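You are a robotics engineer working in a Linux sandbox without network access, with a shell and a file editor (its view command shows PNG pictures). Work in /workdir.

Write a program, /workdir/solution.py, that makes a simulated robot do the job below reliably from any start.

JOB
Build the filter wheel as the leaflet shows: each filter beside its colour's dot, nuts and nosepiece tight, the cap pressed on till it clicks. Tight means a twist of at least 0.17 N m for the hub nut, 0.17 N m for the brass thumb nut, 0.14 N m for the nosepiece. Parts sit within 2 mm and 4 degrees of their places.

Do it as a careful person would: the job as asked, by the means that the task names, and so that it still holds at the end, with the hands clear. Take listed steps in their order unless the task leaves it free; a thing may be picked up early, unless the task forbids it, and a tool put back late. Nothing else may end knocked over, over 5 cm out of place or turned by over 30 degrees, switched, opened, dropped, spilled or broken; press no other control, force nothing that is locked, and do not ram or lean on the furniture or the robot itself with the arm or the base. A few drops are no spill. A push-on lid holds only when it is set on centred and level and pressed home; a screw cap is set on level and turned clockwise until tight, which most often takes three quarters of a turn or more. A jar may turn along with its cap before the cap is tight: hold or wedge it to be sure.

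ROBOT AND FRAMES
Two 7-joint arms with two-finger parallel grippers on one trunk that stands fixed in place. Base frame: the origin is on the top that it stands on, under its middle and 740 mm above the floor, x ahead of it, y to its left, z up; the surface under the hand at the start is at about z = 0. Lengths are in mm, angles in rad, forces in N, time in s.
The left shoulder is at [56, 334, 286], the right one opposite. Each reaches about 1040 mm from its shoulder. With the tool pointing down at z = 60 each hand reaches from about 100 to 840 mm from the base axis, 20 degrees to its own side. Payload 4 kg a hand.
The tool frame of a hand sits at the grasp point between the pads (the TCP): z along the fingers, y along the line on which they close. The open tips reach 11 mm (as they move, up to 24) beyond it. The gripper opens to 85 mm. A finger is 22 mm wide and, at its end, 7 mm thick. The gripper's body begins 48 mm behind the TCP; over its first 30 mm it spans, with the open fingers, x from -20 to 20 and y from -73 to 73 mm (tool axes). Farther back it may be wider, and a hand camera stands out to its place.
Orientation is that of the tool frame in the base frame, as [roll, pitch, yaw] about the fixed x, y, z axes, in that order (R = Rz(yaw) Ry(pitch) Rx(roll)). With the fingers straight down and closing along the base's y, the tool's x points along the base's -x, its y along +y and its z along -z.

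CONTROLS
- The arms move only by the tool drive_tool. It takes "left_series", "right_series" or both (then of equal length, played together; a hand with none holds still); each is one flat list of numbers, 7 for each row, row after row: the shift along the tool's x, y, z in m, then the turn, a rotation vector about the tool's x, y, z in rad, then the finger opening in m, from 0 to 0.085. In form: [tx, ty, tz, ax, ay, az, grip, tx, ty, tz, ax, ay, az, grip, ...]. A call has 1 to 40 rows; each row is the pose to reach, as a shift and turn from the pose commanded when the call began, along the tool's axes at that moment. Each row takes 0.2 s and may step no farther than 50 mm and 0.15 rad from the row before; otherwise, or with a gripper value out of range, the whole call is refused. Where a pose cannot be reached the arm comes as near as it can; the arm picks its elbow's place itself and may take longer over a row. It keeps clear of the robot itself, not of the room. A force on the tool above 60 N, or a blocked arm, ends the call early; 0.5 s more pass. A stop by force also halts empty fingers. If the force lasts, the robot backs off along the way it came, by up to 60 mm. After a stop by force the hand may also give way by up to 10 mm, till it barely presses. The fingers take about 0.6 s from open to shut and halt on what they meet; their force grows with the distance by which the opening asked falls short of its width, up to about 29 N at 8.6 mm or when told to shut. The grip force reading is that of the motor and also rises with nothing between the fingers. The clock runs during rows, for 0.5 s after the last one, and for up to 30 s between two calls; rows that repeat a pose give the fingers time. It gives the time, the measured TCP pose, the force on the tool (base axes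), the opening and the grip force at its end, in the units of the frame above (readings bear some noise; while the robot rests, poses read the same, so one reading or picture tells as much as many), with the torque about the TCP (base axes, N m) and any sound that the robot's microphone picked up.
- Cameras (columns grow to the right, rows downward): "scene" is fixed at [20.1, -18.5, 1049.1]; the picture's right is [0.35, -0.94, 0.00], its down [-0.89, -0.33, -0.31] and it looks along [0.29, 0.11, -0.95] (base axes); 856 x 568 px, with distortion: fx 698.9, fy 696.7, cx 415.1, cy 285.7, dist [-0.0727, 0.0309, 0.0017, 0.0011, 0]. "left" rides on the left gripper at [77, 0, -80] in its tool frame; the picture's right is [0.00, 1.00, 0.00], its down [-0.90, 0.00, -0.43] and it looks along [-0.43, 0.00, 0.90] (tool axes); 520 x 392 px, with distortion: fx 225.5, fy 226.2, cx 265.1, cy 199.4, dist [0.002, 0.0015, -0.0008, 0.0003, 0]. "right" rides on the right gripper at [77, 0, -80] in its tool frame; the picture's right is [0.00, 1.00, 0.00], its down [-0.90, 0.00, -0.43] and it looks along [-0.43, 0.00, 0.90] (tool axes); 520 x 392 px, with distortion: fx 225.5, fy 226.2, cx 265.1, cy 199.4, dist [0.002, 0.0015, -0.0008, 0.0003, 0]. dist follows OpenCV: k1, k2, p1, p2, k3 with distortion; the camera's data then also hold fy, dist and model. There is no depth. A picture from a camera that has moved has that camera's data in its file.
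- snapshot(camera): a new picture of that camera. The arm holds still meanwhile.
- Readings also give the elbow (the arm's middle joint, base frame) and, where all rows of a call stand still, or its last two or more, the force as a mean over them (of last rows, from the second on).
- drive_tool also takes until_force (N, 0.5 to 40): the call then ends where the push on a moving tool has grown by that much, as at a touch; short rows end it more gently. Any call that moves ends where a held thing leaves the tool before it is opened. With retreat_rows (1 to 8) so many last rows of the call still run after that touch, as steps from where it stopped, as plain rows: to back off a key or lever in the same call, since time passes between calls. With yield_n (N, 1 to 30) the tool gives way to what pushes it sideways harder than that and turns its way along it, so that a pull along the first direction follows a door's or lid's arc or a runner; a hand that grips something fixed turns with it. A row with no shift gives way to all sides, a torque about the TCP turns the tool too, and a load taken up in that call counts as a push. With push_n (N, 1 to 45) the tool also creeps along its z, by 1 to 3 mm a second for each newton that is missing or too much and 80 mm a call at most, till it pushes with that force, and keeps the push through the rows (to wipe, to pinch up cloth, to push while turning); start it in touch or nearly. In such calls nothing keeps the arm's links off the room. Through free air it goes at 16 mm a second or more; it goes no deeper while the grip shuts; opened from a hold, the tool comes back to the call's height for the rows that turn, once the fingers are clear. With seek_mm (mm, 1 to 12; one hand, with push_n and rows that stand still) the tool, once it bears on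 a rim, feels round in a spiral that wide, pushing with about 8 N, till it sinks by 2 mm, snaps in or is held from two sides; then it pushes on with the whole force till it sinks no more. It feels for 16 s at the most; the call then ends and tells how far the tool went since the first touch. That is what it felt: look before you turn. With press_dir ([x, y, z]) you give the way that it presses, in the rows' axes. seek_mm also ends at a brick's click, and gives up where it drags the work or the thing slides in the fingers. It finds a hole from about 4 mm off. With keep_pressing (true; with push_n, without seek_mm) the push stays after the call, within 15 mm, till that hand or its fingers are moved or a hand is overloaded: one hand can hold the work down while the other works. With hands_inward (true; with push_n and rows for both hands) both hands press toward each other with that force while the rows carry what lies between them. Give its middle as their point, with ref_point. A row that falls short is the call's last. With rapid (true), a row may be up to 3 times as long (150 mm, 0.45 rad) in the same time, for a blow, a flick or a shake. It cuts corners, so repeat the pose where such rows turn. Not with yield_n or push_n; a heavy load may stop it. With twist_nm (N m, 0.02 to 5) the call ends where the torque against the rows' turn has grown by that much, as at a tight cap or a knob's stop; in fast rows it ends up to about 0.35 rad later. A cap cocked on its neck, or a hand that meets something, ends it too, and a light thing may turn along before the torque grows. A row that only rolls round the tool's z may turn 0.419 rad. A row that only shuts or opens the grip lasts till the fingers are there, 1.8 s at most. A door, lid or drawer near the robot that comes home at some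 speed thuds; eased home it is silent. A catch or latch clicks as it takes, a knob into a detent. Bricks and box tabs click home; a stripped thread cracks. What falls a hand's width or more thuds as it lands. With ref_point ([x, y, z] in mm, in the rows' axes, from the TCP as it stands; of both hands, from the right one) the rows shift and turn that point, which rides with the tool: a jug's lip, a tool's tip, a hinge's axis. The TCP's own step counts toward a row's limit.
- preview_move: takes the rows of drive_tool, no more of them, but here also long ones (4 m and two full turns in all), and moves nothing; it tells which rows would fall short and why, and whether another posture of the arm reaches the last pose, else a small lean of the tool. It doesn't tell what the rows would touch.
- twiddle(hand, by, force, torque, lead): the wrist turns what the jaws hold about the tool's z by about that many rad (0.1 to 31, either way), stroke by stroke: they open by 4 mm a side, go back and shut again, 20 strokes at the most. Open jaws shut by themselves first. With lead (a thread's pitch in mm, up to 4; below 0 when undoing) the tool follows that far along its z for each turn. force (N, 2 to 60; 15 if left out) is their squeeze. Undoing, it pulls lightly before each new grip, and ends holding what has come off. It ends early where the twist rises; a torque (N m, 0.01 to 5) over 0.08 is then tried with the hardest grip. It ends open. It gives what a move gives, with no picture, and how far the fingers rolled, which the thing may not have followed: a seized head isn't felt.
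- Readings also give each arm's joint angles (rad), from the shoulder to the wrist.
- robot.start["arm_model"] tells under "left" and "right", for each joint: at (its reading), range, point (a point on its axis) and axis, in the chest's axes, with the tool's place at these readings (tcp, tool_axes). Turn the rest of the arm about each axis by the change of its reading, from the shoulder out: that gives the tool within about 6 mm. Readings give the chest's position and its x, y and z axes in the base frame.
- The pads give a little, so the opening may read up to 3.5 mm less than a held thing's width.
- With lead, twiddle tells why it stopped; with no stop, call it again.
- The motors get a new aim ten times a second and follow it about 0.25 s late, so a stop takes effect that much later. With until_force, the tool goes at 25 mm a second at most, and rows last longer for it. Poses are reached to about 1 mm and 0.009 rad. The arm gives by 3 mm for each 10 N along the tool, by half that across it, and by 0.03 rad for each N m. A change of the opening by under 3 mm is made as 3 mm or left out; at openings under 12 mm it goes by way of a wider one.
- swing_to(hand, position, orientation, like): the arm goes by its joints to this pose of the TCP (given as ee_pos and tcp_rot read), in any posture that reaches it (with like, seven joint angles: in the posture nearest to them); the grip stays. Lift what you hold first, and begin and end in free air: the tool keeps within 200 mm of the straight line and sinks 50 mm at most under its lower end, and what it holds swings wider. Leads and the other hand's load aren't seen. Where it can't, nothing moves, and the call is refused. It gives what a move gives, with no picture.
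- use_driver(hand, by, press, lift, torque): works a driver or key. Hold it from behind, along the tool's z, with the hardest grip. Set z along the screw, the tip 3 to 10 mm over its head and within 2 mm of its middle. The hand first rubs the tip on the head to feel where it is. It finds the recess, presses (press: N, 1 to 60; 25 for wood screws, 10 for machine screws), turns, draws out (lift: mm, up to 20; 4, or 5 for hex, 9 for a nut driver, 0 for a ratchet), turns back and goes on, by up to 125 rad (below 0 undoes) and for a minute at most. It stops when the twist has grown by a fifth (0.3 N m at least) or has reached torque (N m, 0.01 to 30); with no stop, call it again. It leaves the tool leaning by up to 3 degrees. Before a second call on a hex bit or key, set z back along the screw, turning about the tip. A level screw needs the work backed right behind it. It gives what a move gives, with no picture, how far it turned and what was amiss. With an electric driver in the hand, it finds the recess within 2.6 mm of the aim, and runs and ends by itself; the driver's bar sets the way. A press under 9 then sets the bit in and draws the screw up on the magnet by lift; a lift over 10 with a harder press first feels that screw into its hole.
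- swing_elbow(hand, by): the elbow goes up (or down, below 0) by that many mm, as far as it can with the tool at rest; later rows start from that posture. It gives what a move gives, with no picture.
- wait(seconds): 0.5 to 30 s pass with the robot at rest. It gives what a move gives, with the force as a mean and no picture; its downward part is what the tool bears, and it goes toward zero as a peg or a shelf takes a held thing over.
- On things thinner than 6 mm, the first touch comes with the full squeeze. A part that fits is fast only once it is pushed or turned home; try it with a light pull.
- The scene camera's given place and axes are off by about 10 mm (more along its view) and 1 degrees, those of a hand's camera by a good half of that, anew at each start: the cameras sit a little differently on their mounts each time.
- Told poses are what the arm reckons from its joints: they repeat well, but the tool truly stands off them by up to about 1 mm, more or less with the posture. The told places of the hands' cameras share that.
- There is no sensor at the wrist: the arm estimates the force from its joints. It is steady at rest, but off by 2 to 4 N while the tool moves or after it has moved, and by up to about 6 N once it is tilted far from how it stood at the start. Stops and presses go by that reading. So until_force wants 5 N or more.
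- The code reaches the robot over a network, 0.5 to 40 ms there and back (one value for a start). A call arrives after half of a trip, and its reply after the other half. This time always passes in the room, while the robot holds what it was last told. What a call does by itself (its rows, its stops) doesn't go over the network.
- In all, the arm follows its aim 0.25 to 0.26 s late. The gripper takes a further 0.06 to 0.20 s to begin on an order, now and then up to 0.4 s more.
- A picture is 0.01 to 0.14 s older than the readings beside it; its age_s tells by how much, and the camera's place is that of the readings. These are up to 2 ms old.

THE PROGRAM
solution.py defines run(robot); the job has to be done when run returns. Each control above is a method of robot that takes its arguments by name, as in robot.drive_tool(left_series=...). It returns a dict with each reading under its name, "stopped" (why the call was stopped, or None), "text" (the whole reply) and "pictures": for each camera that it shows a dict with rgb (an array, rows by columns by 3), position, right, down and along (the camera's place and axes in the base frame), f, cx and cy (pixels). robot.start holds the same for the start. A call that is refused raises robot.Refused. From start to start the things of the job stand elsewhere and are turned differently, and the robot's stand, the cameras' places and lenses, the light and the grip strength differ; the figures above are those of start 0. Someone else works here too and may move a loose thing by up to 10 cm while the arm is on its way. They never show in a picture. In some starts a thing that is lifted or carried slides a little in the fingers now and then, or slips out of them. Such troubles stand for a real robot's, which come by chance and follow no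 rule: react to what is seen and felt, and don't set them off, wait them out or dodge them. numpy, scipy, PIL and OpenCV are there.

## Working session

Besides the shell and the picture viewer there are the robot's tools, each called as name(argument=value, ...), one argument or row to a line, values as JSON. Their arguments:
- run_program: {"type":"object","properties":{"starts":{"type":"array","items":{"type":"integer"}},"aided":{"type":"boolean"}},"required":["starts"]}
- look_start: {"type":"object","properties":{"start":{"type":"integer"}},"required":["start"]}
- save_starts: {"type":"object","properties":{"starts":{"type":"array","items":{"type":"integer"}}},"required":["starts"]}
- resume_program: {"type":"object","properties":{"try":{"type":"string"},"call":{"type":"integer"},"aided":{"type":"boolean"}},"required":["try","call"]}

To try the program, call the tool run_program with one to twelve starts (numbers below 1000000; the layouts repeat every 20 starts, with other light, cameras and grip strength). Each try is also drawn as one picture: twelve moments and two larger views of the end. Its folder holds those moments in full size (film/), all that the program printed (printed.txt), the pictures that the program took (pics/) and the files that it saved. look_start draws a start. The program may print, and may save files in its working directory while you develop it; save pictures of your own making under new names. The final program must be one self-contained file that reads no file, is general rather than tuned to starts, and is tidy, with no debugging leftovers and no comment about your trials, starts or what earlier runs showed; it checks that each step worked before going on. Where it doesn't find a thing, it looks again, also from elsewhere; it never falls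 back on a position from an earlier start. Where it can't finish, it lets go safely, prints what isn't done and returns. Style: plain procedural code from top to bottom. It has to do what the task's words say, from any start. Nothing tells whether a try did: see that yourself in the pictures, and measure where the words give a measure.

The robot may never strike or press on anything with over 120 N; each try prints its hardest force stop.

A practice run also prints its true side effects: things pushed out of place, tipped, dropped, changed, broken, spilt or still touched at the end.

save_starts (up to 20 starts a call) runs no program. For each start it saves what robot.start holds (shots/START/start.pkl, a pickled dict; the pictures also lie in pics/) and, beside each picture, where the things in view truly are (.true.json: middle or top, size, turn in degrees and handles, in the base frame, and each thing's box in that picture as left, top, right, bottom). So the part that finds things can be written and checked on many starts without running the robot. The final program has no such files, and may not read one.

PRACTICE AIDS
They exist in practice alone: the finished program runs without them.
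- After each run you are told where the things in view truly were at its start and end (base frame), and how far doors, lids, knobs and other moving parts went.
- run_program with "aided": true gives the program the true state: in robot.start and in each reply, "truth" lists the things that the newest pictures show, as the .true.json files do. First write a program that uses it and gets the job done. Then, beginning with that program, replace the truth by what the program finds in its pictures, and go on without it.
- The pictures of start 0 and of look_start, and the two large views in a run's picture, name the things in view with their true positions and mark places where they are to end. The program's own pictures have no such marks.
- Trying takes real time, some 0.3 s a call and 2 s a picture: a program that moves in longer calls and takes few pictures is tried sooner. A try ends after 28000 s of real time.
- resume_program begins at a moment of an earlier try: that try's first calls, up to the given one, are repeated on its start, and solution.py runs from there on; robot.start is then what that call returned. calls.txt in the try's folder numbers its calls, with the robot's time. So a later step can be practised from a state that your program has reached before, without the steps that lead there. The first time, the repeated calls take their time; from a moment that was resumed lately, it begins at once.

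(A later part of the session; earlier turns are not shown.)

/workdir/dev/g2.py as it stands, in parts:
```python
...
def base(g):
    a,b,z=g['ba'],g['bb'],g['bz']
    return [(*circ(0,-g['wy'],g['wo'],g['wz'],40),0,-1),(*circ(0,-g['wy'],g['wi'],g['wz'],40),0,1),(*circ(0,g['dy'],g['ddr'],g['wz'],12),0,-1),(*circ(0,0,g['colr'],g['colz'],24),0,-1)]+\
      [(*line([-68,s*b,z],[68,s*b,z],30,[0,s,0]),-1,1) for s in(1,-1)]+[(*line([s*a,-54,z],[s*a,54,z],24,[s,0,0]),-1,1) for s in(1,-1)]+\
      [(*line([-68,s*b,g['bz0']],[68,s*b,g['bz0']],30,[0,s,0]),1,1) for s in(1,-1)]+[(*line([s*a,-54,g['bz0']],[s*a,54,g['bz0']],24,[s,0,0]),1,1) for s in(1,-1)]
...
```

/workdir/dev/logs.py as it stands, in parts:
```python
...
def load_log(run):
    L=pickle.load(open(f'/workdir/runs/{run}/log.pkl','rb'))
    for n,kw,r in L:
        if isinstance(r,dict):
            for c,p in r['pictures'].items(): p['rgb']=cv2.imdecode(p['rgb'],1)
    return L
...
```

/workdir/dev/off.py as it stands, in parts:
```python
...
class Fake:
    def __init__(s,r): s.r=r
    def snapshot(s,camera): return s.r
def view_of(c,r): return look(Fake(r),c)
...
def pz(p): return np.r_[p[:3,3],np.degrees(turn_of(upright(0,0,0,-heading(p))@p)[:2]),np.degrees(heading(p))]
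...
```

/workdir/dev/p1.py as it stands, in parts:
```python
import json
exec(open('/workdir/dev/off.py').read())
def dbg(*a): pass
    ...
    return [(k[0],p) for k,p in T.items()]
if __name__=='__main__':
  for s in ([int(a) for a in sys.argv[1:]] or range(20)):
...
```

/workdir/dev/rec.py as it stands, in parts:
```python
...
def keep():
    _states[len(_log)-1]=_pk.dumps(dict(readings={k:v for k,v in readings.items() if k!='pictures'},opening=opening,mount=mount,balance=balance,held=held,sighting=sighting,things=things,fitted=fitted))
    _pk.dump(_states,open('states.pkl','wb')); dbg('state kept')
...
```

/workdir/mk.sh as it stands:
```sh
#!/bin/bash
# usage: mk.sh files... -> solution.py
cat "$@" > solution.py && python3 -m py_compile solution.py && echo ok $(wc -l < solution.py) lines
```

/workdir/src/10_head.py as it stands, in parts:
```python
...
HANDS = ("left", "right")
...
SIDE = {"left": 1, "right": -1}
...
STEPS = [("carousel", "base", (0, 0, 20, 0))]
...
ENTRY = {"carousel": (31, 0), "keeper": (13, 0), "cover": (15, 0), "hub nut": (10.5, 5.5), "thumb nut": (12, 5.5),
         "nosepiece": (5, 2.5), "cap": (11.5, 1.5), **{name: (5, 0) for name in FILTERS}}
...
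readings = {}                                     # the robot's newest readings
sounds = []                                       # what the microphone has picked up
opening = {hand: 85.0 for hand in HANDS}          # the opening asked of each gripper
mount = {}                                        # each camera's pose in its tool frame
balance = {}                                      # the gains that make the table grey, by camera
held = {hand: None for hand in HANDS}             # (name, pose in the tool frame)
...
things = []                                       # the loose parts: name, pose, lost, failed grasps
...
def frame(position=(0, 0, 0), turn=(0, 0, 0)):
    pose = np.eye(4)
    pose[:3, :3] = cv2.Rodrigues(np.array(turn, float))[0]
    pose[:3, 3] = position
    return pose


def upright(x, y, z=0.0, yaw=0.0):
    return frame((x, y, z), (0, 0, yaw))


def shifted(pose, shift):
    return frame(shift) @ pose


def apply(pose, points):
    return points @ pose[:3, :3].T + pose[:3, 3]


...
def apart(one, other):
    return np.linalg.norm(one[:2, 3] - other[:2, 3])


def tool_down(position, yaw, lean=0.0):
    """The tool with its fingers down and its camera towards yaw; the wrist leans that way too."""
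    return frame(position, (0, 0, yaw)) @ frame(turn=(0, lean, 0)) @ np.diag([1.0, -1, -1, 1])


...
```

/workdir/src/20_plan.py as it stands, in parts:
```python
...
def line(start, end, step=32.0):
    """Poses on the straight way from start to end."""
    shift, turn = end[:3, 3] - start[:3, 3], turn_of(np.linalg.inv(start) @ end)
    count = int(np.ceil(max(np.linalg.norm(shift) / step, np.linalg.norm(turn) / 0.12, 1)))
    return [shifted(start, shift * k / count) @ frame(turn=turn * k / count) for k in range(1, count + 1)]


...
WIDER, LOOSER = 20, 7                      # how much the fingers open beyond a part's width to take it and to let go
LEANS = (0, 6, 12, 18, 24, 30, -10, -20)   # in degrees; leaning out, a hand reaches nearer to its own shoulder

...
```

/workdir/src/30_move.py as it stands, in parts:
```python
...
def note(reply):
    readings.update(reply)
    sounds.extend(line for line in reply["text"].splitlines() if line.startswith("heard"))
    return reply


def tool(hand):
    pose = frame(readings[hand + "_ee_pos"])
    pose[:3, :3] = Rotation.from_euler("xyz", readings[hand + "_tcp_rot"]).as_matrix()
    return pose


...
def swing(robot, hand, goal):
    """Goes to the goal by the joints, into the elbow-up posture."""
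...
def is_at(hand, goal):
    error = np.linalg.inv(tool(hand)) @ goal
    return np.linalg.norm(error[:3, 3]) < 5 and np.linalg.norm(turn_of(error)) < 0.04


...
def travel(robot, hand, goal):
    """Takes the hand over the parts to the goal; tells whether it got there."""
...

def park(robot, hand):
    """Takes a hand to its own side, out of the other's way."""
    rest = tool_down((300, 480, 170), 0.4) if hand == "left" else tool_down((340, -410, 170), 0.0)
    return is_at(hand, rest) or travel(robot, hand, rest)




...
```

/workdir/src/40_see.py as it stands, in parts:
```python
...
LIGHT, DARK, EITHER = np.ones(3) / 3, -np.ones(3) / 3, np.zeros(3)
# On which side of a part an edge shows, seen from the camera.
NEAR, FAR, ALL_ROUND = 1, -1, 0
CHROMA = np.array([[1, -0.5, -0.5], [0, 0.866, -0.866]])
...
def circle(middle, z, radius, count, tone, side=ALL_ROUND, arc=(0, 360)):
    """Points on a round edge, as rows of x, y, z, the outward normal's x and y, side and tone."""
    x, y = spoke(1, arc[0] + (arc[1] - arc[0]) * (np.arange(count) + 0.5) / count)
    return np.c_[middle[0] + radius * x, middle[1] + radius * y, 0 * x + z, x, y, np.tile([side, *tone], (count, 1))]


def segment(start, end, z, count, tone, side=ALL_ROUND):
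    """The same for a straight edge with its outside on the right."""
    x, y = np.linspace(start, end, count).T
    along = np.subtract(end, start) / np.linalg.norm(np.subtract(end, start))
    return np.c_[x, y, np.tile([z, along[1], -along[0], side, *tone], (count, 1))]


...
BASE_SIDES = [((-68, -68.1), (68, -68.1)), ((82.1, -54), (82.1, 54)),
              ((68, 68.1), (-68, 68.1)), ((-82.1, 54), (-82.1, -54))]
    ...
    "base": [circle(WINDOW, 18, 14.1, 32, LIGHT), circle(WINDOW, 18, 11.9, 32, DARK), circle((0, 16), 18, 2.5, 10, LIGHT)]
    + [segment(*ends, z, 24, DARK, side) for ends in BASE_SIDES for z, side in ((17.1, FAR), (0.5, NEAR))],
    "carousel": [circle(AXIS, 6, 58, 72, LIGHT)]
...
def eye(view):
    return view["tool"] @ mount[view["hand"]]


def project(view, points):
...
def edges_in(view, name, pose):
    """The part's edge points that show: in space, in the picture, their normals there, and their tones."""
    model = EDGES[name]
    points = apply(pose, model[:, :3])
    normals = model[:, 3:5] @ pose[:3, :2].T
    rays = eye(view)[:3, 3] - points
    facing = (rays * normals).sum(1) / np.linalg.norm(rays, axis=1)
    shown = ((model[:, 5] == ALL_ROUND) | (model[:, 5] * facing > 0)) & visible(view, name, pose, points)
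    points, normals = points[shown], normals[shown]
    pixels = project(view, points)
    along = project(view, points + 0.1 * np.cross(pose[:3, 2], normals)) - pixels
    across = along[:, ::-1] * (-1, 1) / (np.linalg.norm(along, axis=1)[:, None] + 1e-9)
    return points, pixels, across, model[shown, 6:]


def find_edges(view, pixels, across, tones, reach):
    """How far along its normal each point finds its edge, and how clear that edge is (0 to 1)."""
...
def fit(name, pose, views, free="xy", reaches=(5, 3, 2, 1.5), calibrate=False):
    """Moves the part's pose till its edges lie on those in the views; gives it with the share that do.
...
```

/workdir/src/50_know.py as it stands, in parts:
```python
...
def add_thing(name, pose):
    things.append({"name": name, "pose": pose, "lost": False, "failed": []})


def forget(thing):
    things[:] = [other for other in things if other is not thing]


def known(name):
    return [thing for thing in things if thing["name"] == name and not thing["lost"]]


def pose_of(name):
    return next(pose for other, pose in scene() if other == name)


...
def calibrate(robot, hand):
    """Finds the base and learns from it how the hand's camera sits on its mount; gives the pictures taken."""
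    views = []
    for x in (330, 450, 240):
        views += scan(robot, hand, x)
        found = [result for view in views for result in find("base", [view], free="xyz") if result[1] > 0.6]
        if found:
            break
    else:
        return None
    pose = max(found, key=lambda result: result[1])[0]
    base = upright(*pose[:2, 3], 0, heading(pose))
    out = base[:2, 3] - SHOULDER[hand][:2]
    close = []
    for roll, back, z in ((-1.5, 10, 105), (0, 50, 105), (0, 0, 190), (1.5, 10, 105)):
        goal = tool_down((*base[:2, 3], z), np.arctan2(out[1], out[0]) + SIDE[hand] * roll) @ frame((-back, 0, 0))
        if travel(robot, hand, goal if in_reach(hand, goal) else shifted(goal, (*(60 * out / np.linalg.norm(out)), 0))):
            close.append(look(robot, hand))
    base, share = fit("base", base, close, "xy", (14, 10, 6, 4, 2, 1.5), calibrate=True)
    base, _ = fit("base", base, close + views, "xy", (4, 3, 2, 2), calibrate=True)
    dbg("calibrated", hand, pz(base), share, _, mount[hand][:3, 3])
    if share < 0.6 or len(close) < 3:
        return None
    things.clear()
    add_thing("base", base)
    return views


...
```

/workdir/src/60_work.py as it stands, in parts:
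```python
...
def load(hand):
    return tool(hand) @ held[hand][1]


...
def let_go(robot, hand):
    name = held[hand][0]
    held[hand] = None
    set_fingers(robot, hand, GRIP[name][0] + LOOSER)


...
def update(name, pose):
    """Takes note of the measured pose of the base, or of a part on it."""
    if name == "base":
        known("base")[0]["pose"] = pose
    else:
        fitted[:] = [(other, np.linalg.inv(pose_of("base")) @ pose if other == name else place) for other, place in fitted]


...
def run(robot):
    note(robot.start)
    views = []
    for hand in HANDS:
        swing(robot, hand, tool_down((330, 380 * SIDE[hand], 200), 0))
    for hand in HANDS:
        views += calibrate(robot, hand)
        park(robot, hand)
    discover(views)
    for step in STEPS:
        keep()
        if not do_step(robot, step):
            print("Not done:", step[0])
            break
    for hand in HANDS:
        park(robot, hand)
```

```bash
cd /workdir && ls -la --time-style=full-iso runs/014_start*/ solution.py | cut -c24-120; grep -h -i -A3 "preview" runs/00*/printed.txt | head -40 | cut -c1-400; sed -n '/\] ===== cover/,/placed cover/p' runs/014_start26/printed.txt | cut -c1-250
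```

```text
t 57329 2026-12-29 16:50:34.721880629 +0000 solution.py



nt     4096 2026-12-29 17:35:41.146010013 +0000 .
nt     4096 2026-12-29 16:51:42.969883892 +0000 ..
nt     9346 1970-01-01 00:00:00.000000000 +0000 calls.txt
nt     4096 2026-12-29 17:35:41.110010012 +0000 film
nt  1079154 1970-01-01 00:00:00.000000000 +0000 film.png
nt 29981892 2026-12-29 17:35:03.922008234 +0000 log.pkl
nt    12288 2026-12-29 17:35:01.479382353 +0000 pics
nt    20734 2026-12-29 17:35:03.922008234 +0000 printed.txt
nt    57329 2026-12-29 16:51:42.442862423 +0000 solution.py
nt   145510 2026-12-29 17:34:02.452951527 +0000 states.pkl



nt     4096 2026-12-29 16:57:23.401900167 +0000 .
nt     4096 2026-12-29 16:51:42.969883892 +0000 ..
nt     4540 1970-01-01 00:00:00.000000000 +0000 calls.txt
nt     4096 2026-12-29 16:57:23.381900166 +0000 film
nt  1256515 1970-01-01 00:00:00.000000000 +0000 film.png
nt 18509915 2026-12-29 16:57:06.581899363 +0000 log.pkl
nt     4096 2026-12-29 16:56:37.676442454 +0000 pics
nt    19613 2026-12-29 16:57:06.581899363 +0000 printed.txt
nt    57329 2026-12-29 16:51:42.976719538 +0000 solution.py
nt    61657 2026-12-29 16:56:37.706499969 +0000 states.pkl



nt     4096 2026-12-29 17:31:29.373997977 +0000 .
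nt     4096 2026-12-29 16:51:42.969883892 +0000 ..
nt     9362 1970-01-01 00:00:00.000000000 +0000 calls.txt
nt     4096 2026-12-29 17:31:29.329997975 +0000 film
nt  1138836 1970-01-01 00:00:00.000000000 +0000 film.png
nt 34072007 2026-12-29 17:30:54.005996286 +0000 log.pkl
nt    12288 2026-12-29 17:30:52.045769379 +0000 pics
nt    19515 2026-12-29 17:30:54.005996286 +0000 printed.txt
nt    57329 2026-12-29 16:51:41.736914211 +0000 solution.py
nt   147200 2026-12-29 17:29:54.766658486 +0000 states.pkl
[271] ===== cover right 2.89 lean 0.0 twist 1.22 spot None
[273]  look1 [ 463.13 -192.49    0.      0.      0.    -90.5 ] 0.92
[275]    z cover [ 463.18 -192.47    0.45] 0.0
[275]  look2 [ 463.18 -192.5     0.22    0.      0.    -90.64] 0.92
[278]  shut cover 34.1 34.3 [-0.17  0.   58.18] [ 0.04 -0.14 -0.  ] 0.81
[281]    in hand [-0.09  0.02 -0.   -0.   -0.   -0.04] 0.84 34.1
[281]  ref1 base [258.41 -47.39   0.     0.     0.   173.06] 0.9
[283]    in hand [-0.01  0.05  0.    0.   -0.    0.01] 0.89 34.1
[283]    z base [260.24 -47.58   0.08] 0.0
[283]  ref2 base [260.23 -47.58   0.04   0.     0.   173.06] 0.9
[287]    lined up 3 [-0.5  -0.28 17.19 -0.47  0.34 -0.12]
   #288 drive_tool t=712.7 stopped in row 7 (right hand): force
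[288]  down 0 [-0.14  0.07 13.79 -0.47  0.34 -0.12] [2.3, 0.8, -1.2]
   #289 drive_tool t=713.9 stopped in row 3 (right hand): force
[289]  down 1 [-0.21 -0.05 13.79 -0.47  0.23 -0.12] [2.4, -1.0, -0.9]
   #290 drive_tool t=719.3 the right tool went since the first touch: [-2.7, 1.3, -13.9] | stopped in row 2 (right hand): it sank and bears again, or is held from two sides; the commanded pose is now the measured one
[290]  down 2 [ 2.63 -1.06 -0.62  0.11  0.   -0.01] [1.1, 1.1, -1.8]
[295]  placed cover [ 1.9  -0.88  0.77  0.    0.   -0.03] 0.92
```

```bash
cd /workdir && cat dev/logs.py && cat > dev/a1.py <<'EOF'
exec(open('/workdir/dev/off.py').read())
def dbg(*a): print(*a)
def state(run,i):
    S=pickle.load(open(f'/workdir/runs/{run}/states.pkl','rb'))
    k=max(j for j in S if j<=i)
    for n,v in pickle.loads(S[k]).items():
        g=globals()[n]
        if isinstance(g,dict): g.update(v)
        else: g[:]=v
def view_at(L,i):
    for n,kw,r in L[:i]:
        if isinstance(r,dict) and n!='snapshot': readings.update(r)
    return view_of(L[i][1]['camera'],L[i][2])
if __name__=='__main__':
    run='014_start26';L=load_log(run);state(run,281)
    th=known('cover')[0];forget(th)
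    held['right']=('cover',np.linalg.inv(view_at(L,278)['tool'])@upright(463.18,-192.5,0.22,np.radians(-90.64)))
    V=[view_at(L,281),view_at(L,283)]
    b=upright(258.41,-47.39,0,np.radians(173.06))
    ims=[]
    for v in V:
        print(pz(fit('base',b,[v],'xy',(5,3,2,1.5))[0]))
        im=np.clip(v['lens']['rgb']*balance['right']*1.3,0,255).astype(np.uint8);im=cv2.resize(im,None,fx=1.6,fy=1.6)
        for q in edges_in(v,'base',b)[1]: cv2.circle(im,tuple(int(a) for a in (q+0.5)*1.6),1,(0,255,255),-1)
        ims.append(im)
    cv2.imwrite('v/a.png',np.hstack(ims)[...,::-1])
EOF
python3 dev/a1.py
```

```text
import pickle,cv2,numpy as np
def load_log(run):
    L=pickle.load(open(f'/workdir/runs/{run}/log.pkl','rb'))
    for n,kw,r in L:
        if isinstance(r,dict):
            for c,p in r['pictures'].items(): p['rgb']=cv2.imdecode(p['rgb'],1)
    return L
def snaps(L): return [(i,kw['camera'],r) for i,(n,kw,r) in enumerate(L) if n=='snapshot']
def montage(ims,cols,out,sc=1):
    ims=[cv2.resize(i,None,fx=sc,fy=sc,interpolation=cv2.INTER_AREA if sc<1 else cv2.INTER_CUBIC) for i in ims]
    h=max(i.shape[0] for i in ims);w=max(i.shape[1] for i in ims)
    ims=[cv2.copyMakeBorder(i,0,h-i.shape[0],0,w-i.shape[1],0) for i in ims]
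    while len(ims)%cols: ims.append(0*ims[0])
    cv2.imwrite(out,np.vstack([np.hstack(ims[i:i+cols]) for i in range(0,len(ims),cols)])[...,::-1])
[258.41 -47.39   0.     0.     0.   173.06]
[260.24 -47.47   0.     0.     0.   173.01]
```

View /workdir/v/a.png

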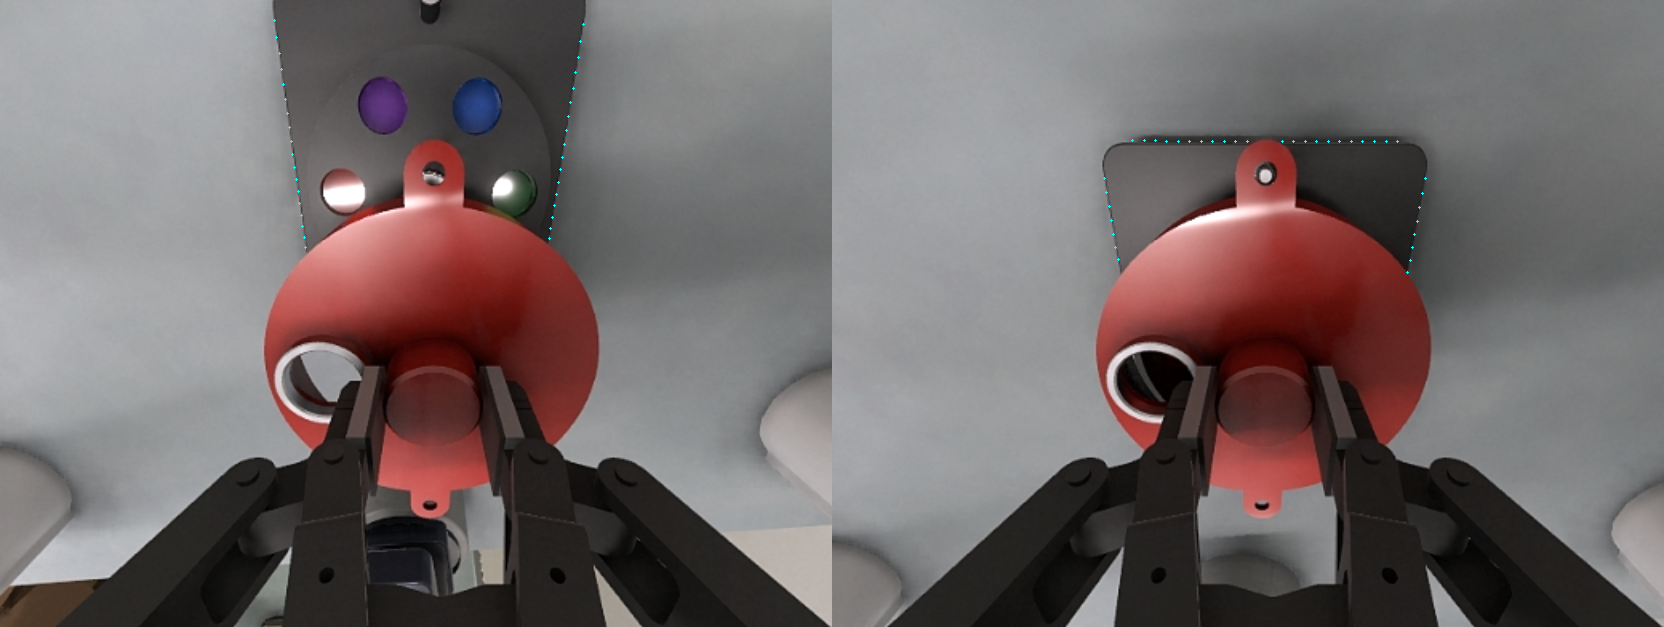

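```bash
cd /workdir && cat > dev/a2.py <<'EOF'
exec(open('/workdir/dev/a1.py').read().split("if __name__")[0])
import re
R=[]
for run in ('014_start26','014_start34','014_start28'):
    L=load_log(run);txt=open(f'/workdir/runs/{run}/printed.txt').read()
    cal={h:[float(x) for x in m.split()] for h,m in re.findall(r'calibrated (\w+) \[([^\]]*)\]',txt)}
    for i,(n,kw,r) in enumerate(L):
        if n!='snapshot': continue
        state(run,max(i,40));v=view_at(L,i);h=v['hand']
        b=upright(cal[h][0],cal[h][1],0,np.radians(cal[h][5]))
        if apart(b,eye(v))>160: continue
        if abs(v['width']-34)<1.5: v['held']=('cover',tool_down((0,0,58),0)@upright(0,0,0,0));v['held']=('cover',np.linalg.inv(tool_down((0,0,58),0)))
        P,uv,n_,tones=edges_in(v,'base',b)
        if len(P)<8: continue
        off,cl=find_edges(v,uv,n_,tones,3)
        loc=apply(np.linalg.inv(b),P)
        for ax,sg in ((0,1),(0,-1),(1,1),(1,-1)):
            for z in (17.1,0.5):
                m=(abs(loc[:,ax]-sg*(82.1,68.1)[ax])<0.01)&(abs(loc[:,2]-z)<0.01)&(cl>0.9)
                if m.sum()>=10:
                    nrm=b[:3,ax]*sg
                    k=((project(v,P[m]+0.01*nrm)-uv[m])*n_[m]).sum(1)/0.01
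                    d=eye(v)[:3,3]-P[m].mean(0)
                    R.append((z,np.degrees(np.arctan2(-d@nrm,d[2])),np.median(off[m]/k),np.median(k),abs(nrm@eye(v)[:3,0]),run,i,h))
import matplotlib;matplotlib.use('Agg');import matplotlib.pyplot as pl
f,a=pl.subplots(2,3,figsize=(16,8))
for j,run in enumerate(('014_start26','014_start34','014_start28')):
  for i,h in enumerate(HANDS):
    X=np.array([r[:5] for r in R if r[5]==run and r[7]==h])
    a[i,j].scatter(X[:,1],X[:,2],c=X[:,4],s=14);a[i,j].grid();a[i,j].set_ylim(-2.5,2.5);a[i,j].set_title(run+h)
pl.tight_layout();pl.savefig('v/a.png',dpi=80)
EOF
python3 dev/a2.py
```

```text
Traceback (most recent call last):
  File "/workdir/dev/a2.py", line 25, in <module>
    import matplotlib;matplotlib.use('Agg');import matplotlib.pyplot as pl
    ^^^^^^^^^^^^^^^^^
ModuleNotFoundError: No module named 'matplotlib'
```

View /workdir/v/a.png

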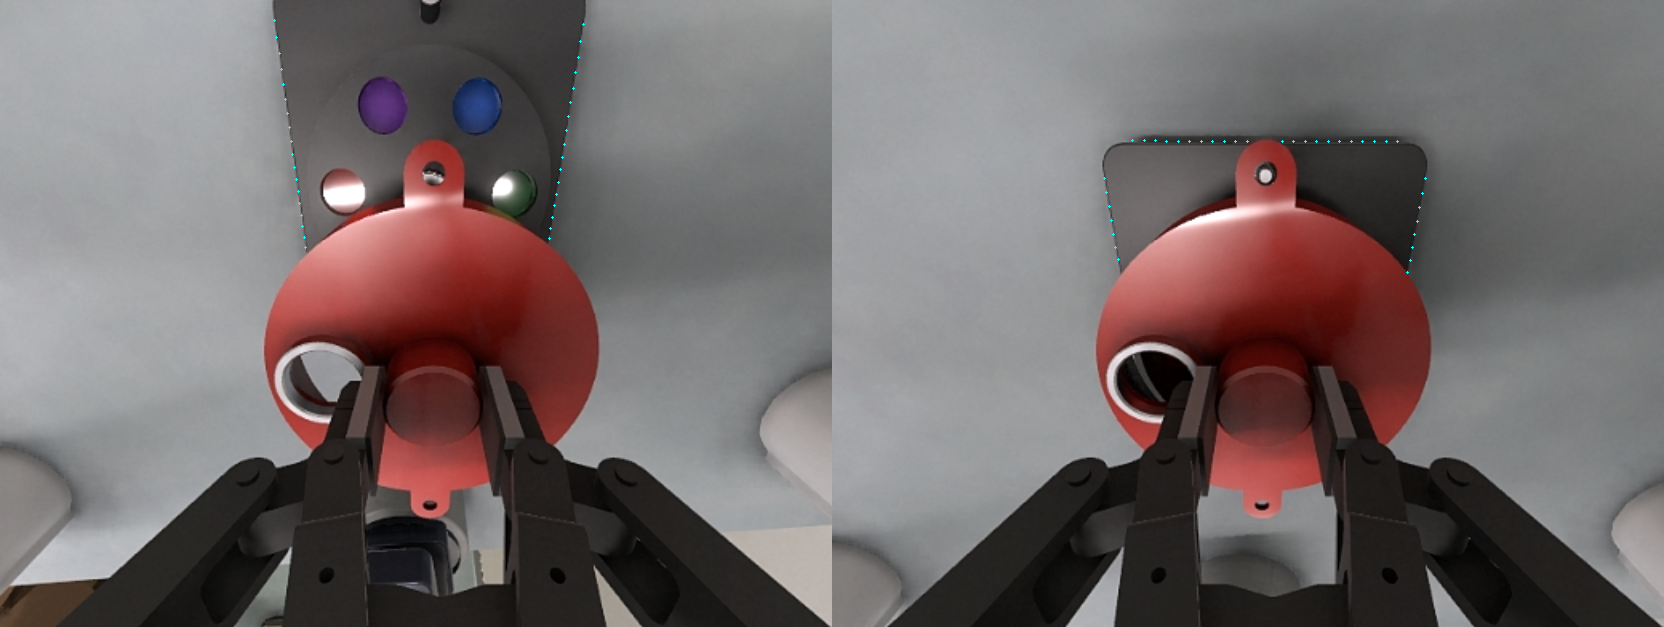

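```bash
cd /workdir && cat > dev/a3.py <<'EOF'
exec(open('/workdir/dev/a1.py').read().split("if __name__")[0])
run='014_start26';L=load_log(run);state(run,281)
v=view_at(L,283)
im=np.clip(v['lens']['rgb']*balance['right']*1.5,0,255).astype(np.uint8)[70:130,160:380];im=cv2.resize(im,None,fx=7,fy=7,interpolation=cv2.INTER_CUBIC)
for b,c in ((upright(258.41,-47.39,0,np.radians(173.06)),(0,255,255)),(upright(260.23,-47.58,0,np.radians(173.06)),(255,255,0))):
    for q in edges_in(v,'base',b)[1]: cv2.circle(im,tuple(int(a) for a in (q+0.5-(160,70))*7),2,c,-1)
cv2.imwrite('v/a.png',im[...,::-1])
print(v['image'][80:98,225].mean(1))
EOF
python3 dev/a3.py
sed -i '/^import matplotlib/,$d' dev/a2.py; cat >> dev/a2.py <<'EOF'
for run in ('014_start26','014_start34','014_start28'):
  for h in HANDS:
    X=np.array([r[:5] for r in R if r[5]==run and r[7]==h])
    print(run,h,' '.join('%d:%.1f±%.1f(%d)'%(a,np.median(X[m,2]),X[m,2].std(),m.sum()) for a in range(-50,70,15) for m in [(X[:,1]>=a)&(X[:,1]<a+15)] if m.any()))
EOF
python3 dev/a2.py
```

```text
[87.02 83.21 79.91 75.19 65.59 45.83 37.89 35.37 36.75 46.02 50.34 66.29 68.8  68.77 69.18 69.96 70.61 71.25]
014_start26 left -5:-0.4±0.3(11) 10:-0.2±0.3(17) 25:-0.1±0.2(22) 40:0.2±0.2(4)
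014_start26 right -35:-0.8±0.0(1) -20:-1.2±0.6(5) -5:-0.2±0.4(23) 10:-0.0±0.3(56) 25:-0.0±0.3(46) 40:0.0±0.3(3)
014_start34 left -5:0.1±0.2(7) 10:-0.1±0.2(32) 25:-0.1±0.3(37) 40:0.2±0.3(4)
014_start34 right -35:-1.4±0.0(1) -20:-0.8±0.0(1) -5:-0.2±0.3(21) 10:-0.2±0.2(33) 25:-0.2±0.3(27) 40:-0.0±0.2(3)
014_start28 left -20:-1.9±0.0(1) -5:-0.2±0.3(5) 10:-0.1±0.2(21) 25:-0.2±0.1(25) 40:-0.1±0.1(4)
014_start28 right -5:-0.4±0.4(5) 10:-0.3±0.2(15) 25:-0.4±0.2(9) 40:-0.2±0.1(2)
```

View /workdir/v/a.png

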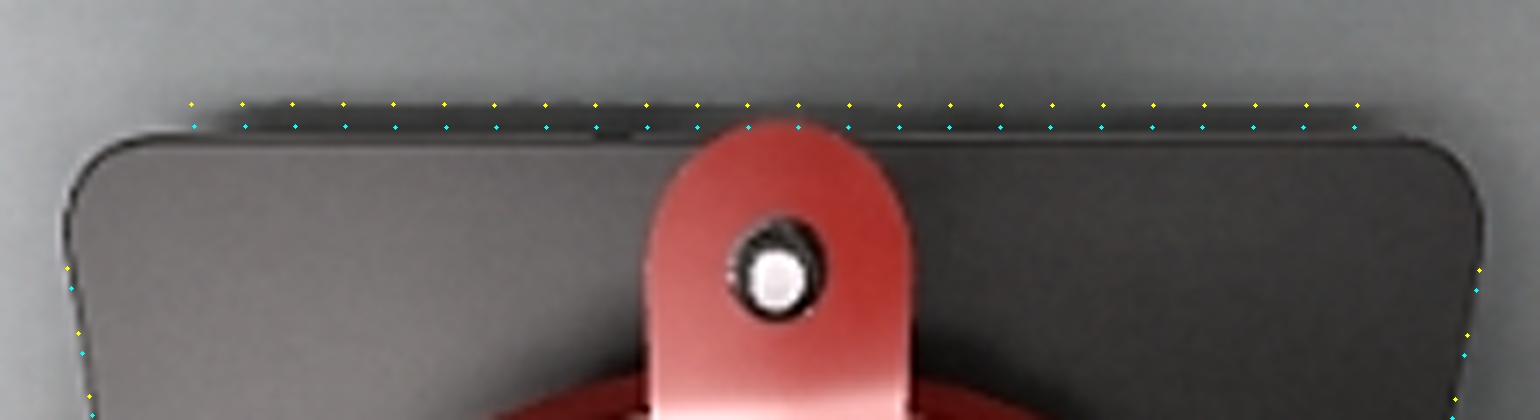

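```bash
cd /workdir && python3 - <<'EOF'
import re
def sub(f,a,b,n=1):
    s=open(f).read(); assert s.count(a)>=1,(f,a); open(f,'w').write(s.replace(a,b) if n==0 else s.replace(a,b,n))
sub('src/10_head.py','''mount = {} ''','''offset = {hand: np.zeros(3) for hand in HANDS}    # what makes the arms agree on where the base is
mount = {} ''')
sub('src/30_move.py','''    pose = frame(readings[hand + "_ee_pos"])''','''    pose = frame(readings[hand + "_ee_pos"] + offset[hand])''')
sub('src/30_move.py','''    sounds.extend(line for line in reply["text"].splitlines() if line.startswith("heard"))
''','''    if reply.get("heard"):
        sounds.append(str(reply["heard"]))
''')
sub('src/30_move.py','''def park(robot, hand):
    """Takes a hand to its own side, out of the other's way."""
    rest = tool_down((300, 480, 170), 0.4) if hand == "left" else tool_down((340, -410, 170), 0.0)
    return is_at(hand, rest) or travel(robot, hand, rest)


''','''def rest_pose(hand):
    """High up on the hand's own side, where the upper arm stands upright and out of the other's way."""
    return tool_down((290, 490, 340), 0.4) if hand == "left" else tool_down((340, -410, 340), 0.0)


def park(robot, hand):
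    return is_at(hand, rest_pose(hand)) or travel(robot, hand, rest_pose(hand))
''')
sub('src/40_see.py','''    + [segment(*ends, z, 24, DARK, side) for ends in BASE_SIDES for z, side in ((17.1, FAR), (0.5, NEAR))],''',
'''    + [segment(*ends, 17.1, 24, DARK, WELL_BEHIND) for ends in BASE_SIDES],''')
sub('src/40_see.py','''# On which side of a part an edge shows, seen from the camera.
NEAR, FAR, ALL_ROUND = 1, -1, 0''','''# An edge shows while the cosine between its outward normal and the way to the camera lies in this range.
# Seen from well behind, an edge hides the shadow at its foot.
NEAR, FAR, WELL_BEHIND, ALL_ROUND = (0, 1), (-1, 0), (-1, -0.12), (-1, 1)''')
sub('src/40_see.py','np.tile([side, *tone], (count, 1))','np.tile([*side, *tone], (count, 1))')
sub('src/40_see.py','-along[0], side, *tone]','-along[0], *side, *tone]')
sub('src/40_see.py','''((model[:, 5] == ALL_ROUND) | (model[:, 5] * facing > 0)) & visible''','''(model[:, 5] < facing) & (facing < model[:, 6]) & visible''')
sub('src/40_see.py','model[shown, 6:]','model[shown, 7:]')
sub('src/20_plan.py','''LEANS = (0, 6, 12, 18, 24, 30, -10, -20) ''','''LEANS = (0, 6, 12, 18, 24, 30, 35, 40, -10, -20) ''')
sub('src/50_know.py','''    things.clear()
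    add_thing("base", base)
    return views''','''    if known("base"):
        offset[hand] = pose_of("base")[:3, 3] - base[:3, 3]
        return [{**view, "tool": shifted(view["tool"], offset[hand])} for view in views]
    add_thing("base", base)
    return views''')
sub('src/60_work.py','''swing(robot, hand, tool_down((330, 380 * SIDE[hand], 200), 0))''','''swing(robot, hand, rest_pose(hand))''')
sub('dev/rec.py','opening=opening,','opening=opening,offset=offset,')
EOF
cat > dev/fast.py <<'EOF'
# development only: no screwing, no pressing
STEPS[:] = [s for s in STEPS if s[0] != "hub nut"]
def screw_home(robot, hand, seat):
    let_go(robot, hand); return True
def press_home(robot, hand, seat): return True
STEPS[-1] = ("cap", "nosepiece", (0, 0, 28.5, 0))
STEPS[-2] = ("nosepiece", "cover", (0, -40, 31.5, 0))
ENTRY["nosepiece"] = (3, 0.5)
EOF
python3 dev/p1.py 8 13 15 6; python3 dev/t7.py 008_start25 008_start31 2>&1 | tail -40 | cut -c1-200
```

```text
start 8 base [ 370.   55. -159.] missing []
    carousel:l2.1 red:l10.6[lean30 [ 97. 244.]->[270. 180.]] red:l3.9 orange:r4.3 yellow:l8.6[lean12 [251. 357.]->[290. 180.]] yellow:l3.9 purple:r6.1 blue:l11.3[lean35 [143. 321.]->[370. 220.]] blue:l3.9 green:r4.8 keeper:l2.3 hub:r1.6 cover:r1.5 thumb:l3.5 thumb:l5.6 nosepiece:l0.6 cap:r1.5 1.9
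start 13 base [337.  84. -83.] missing ['hub nut']
    carousel:l1.2 red:r5.4 orange:r4.7 yellow:l8.4[lean12 [229. 425.]->[230. -80.]] yellow:l3.9 purple:r7.6 blue:l10.6[lean30 [165. 323.]->[410. 260.]] blue:l3.9 green:l4.3 keeper:l1.8 cover:l1.1 thumb:r2.2 thumb:r3.2 nosepiece:l0.8 cap:r2.1 1.3
start 15 base [ 398.   25. -176.] missing []
    carousel:l1.7 red:r6.4 orange:l4.1 yellow:l8.3[lean6 [283. 363.]->[230. -60.]] yellow:l3.9 purple:r5.5 blue:l7.9[lean6 [283. 421.]->[ 310. -120.]] blue:l3.9 green:r4.4 keeper:r1.8 hub:r8.5[lean30 [  66. -242.]->[250. -20.]] hub:r1.7 cover:r2.1 thumb:l2.7 thumb:r6.7[lean6 [ 295. -408.]->[ 370. -100.]] thumb:l2.6 nosepiece:l0.7 cap:r1.4 3.0
start 6 base [258. -47. 173.] missing ['red filter']
    carousel:r2.6 orange:r3.9 yellow:l4.0 purple:l4.1 blue:l9.2[lean18 [236. 345.]->[390.  40.]] blue:r3.9 green:r5.2 keeper:r1.5 hub:r8.4[lean30 [ 133. -271.]->[250.  80.]] hub:r1.6 cover:r2.9 thumb:r2.7 thumb:r2.4 nosepiece:l1.5 cap:r2.5 1.4
008_start25
 base: [[(0.43, 311)], [(0.17, 366)], [(0.32, 375)], [(0.97, 4)], [], [(0.94, 4)], [(0.97, 4)], []] 3.6
  base           4.2s 0.99*(0.5,0) 0.21@124,276
  carousel       2.2s 0.93*(0.2,-0) 0.08@211,-281
  keeper         2.2s 0.98*(0.2,-0) 0.15@441,49
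  cover          4.1s 0.71*(0.9,1) 0.13@616,-244
  hub nut        1.8s 0.96*(0.4) 0.46@454,89 0.45@483,64 0.44@417,76 0.43@476,24 0.42@213,-99 0.42@409,37 0.41@439,11
  thumb nut      1.8s 0.96*(1.0) 0.96*(0.9) 0.45@623,-11 0.42@286,107 0.28@626,-48 0.25@61,518 0.21@584,-270 0.19@557,-395
  nosepiece      1.8s 0.83*(0.7) 0.58@452,-148 0.24@582,-130 0.24@191,-85 0.23@443,57 0.19@466,65 0.08@616,-106 0.08@375,-348
  cap            1.8s 0.91*(1.5) 0.26@295,105 0.23@388,-355 0.22@633,-53 0.20@62,526 0.20@437,-329
  red filter     1.7s 0.95*(0.6) 0.28@572,-98 0.25@579,-269 0.23@628,-166 0.09@465,-149 0.01@571,-26
  orange filter  1.7s 0.81*(0.5) 0.12@613,-8
  yellow filter  1.7s 0.85*(0.5) 0.37@626,-50 0.37@59,518 0.34@444,-327 0.34@547,-390 0.32@380,-355
  green filter   1.6s 0.88*(0.6)
  blue filter    1.7s 0.95*(0.6)
  purple filter  1.7s 0.91*(0.1)
008_start31
 base: [[(0.5, 180)], [(0.96, 6), (0.39, 229)], [(0.97, 6), (0.31, 226)], [(0.96, 6)], [], [], [], [(0.97, 7)]] 3.5
  base           4.1s 0.98*(0.4,-0) 0.27@278,315
  carousel       2.1s 0.98*(0.9,-0) 0.07@308,-78
  keeper         2.1s 0.90*(0.7,0) 0.35@485,525
  cover          4.1s 0.82*(0.5,0) 0.12@603,81
  hub nut        1.7s 0.75*(0.9) 0.62@446,540 0.59@450,499 0.56@487,485 0.53@519,509 0.30@581,151 0.26@342,-55 0.24@599,395
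  thumb nut      1.7s 0.91*(0.1) 0.89*(1.1) 0.48@256,330 0.31@631,168 0.19@589,-50 0.16@442,-158 0.15@458,-156
  nosepiece      1.7s 0.92*(0.9) 0.38@493,489 0.33@434,515 0.24@23,-6 0.19@630,0 0.19@469,469 0.19@242,152 0.13@555,68
  cap            1.7s 0.81*(0.6) 0.38@639,167 0.25@432,-326 0.23@627,163 0.23@258,322 0.20@296,-250
  red filter     1.7s 0.95*(0.9) 0.24@575,115 0.16@652,49 0.10@521,46 0.09@625,53
  orange filter  1.7s 0.92*(0.4) 0.44@585,-55
  yellow filter  1.7s 0.93*(0.4) 0.38@630,171 0.28@420,-328 0.24@289,-247 0.23@443,-157
  green filter   1.6s 0.92*(0.6)
  blue filter    1.6s 0.96*(0.4) 0.31@233,154
  purple filter  1.6s 0.88*(1.5)
```

```bash
cd /workdir && ./mk.sh src/[1-6]*.py dev/fast.py dev/rec.py
```

```text
ok 1240 lines
```

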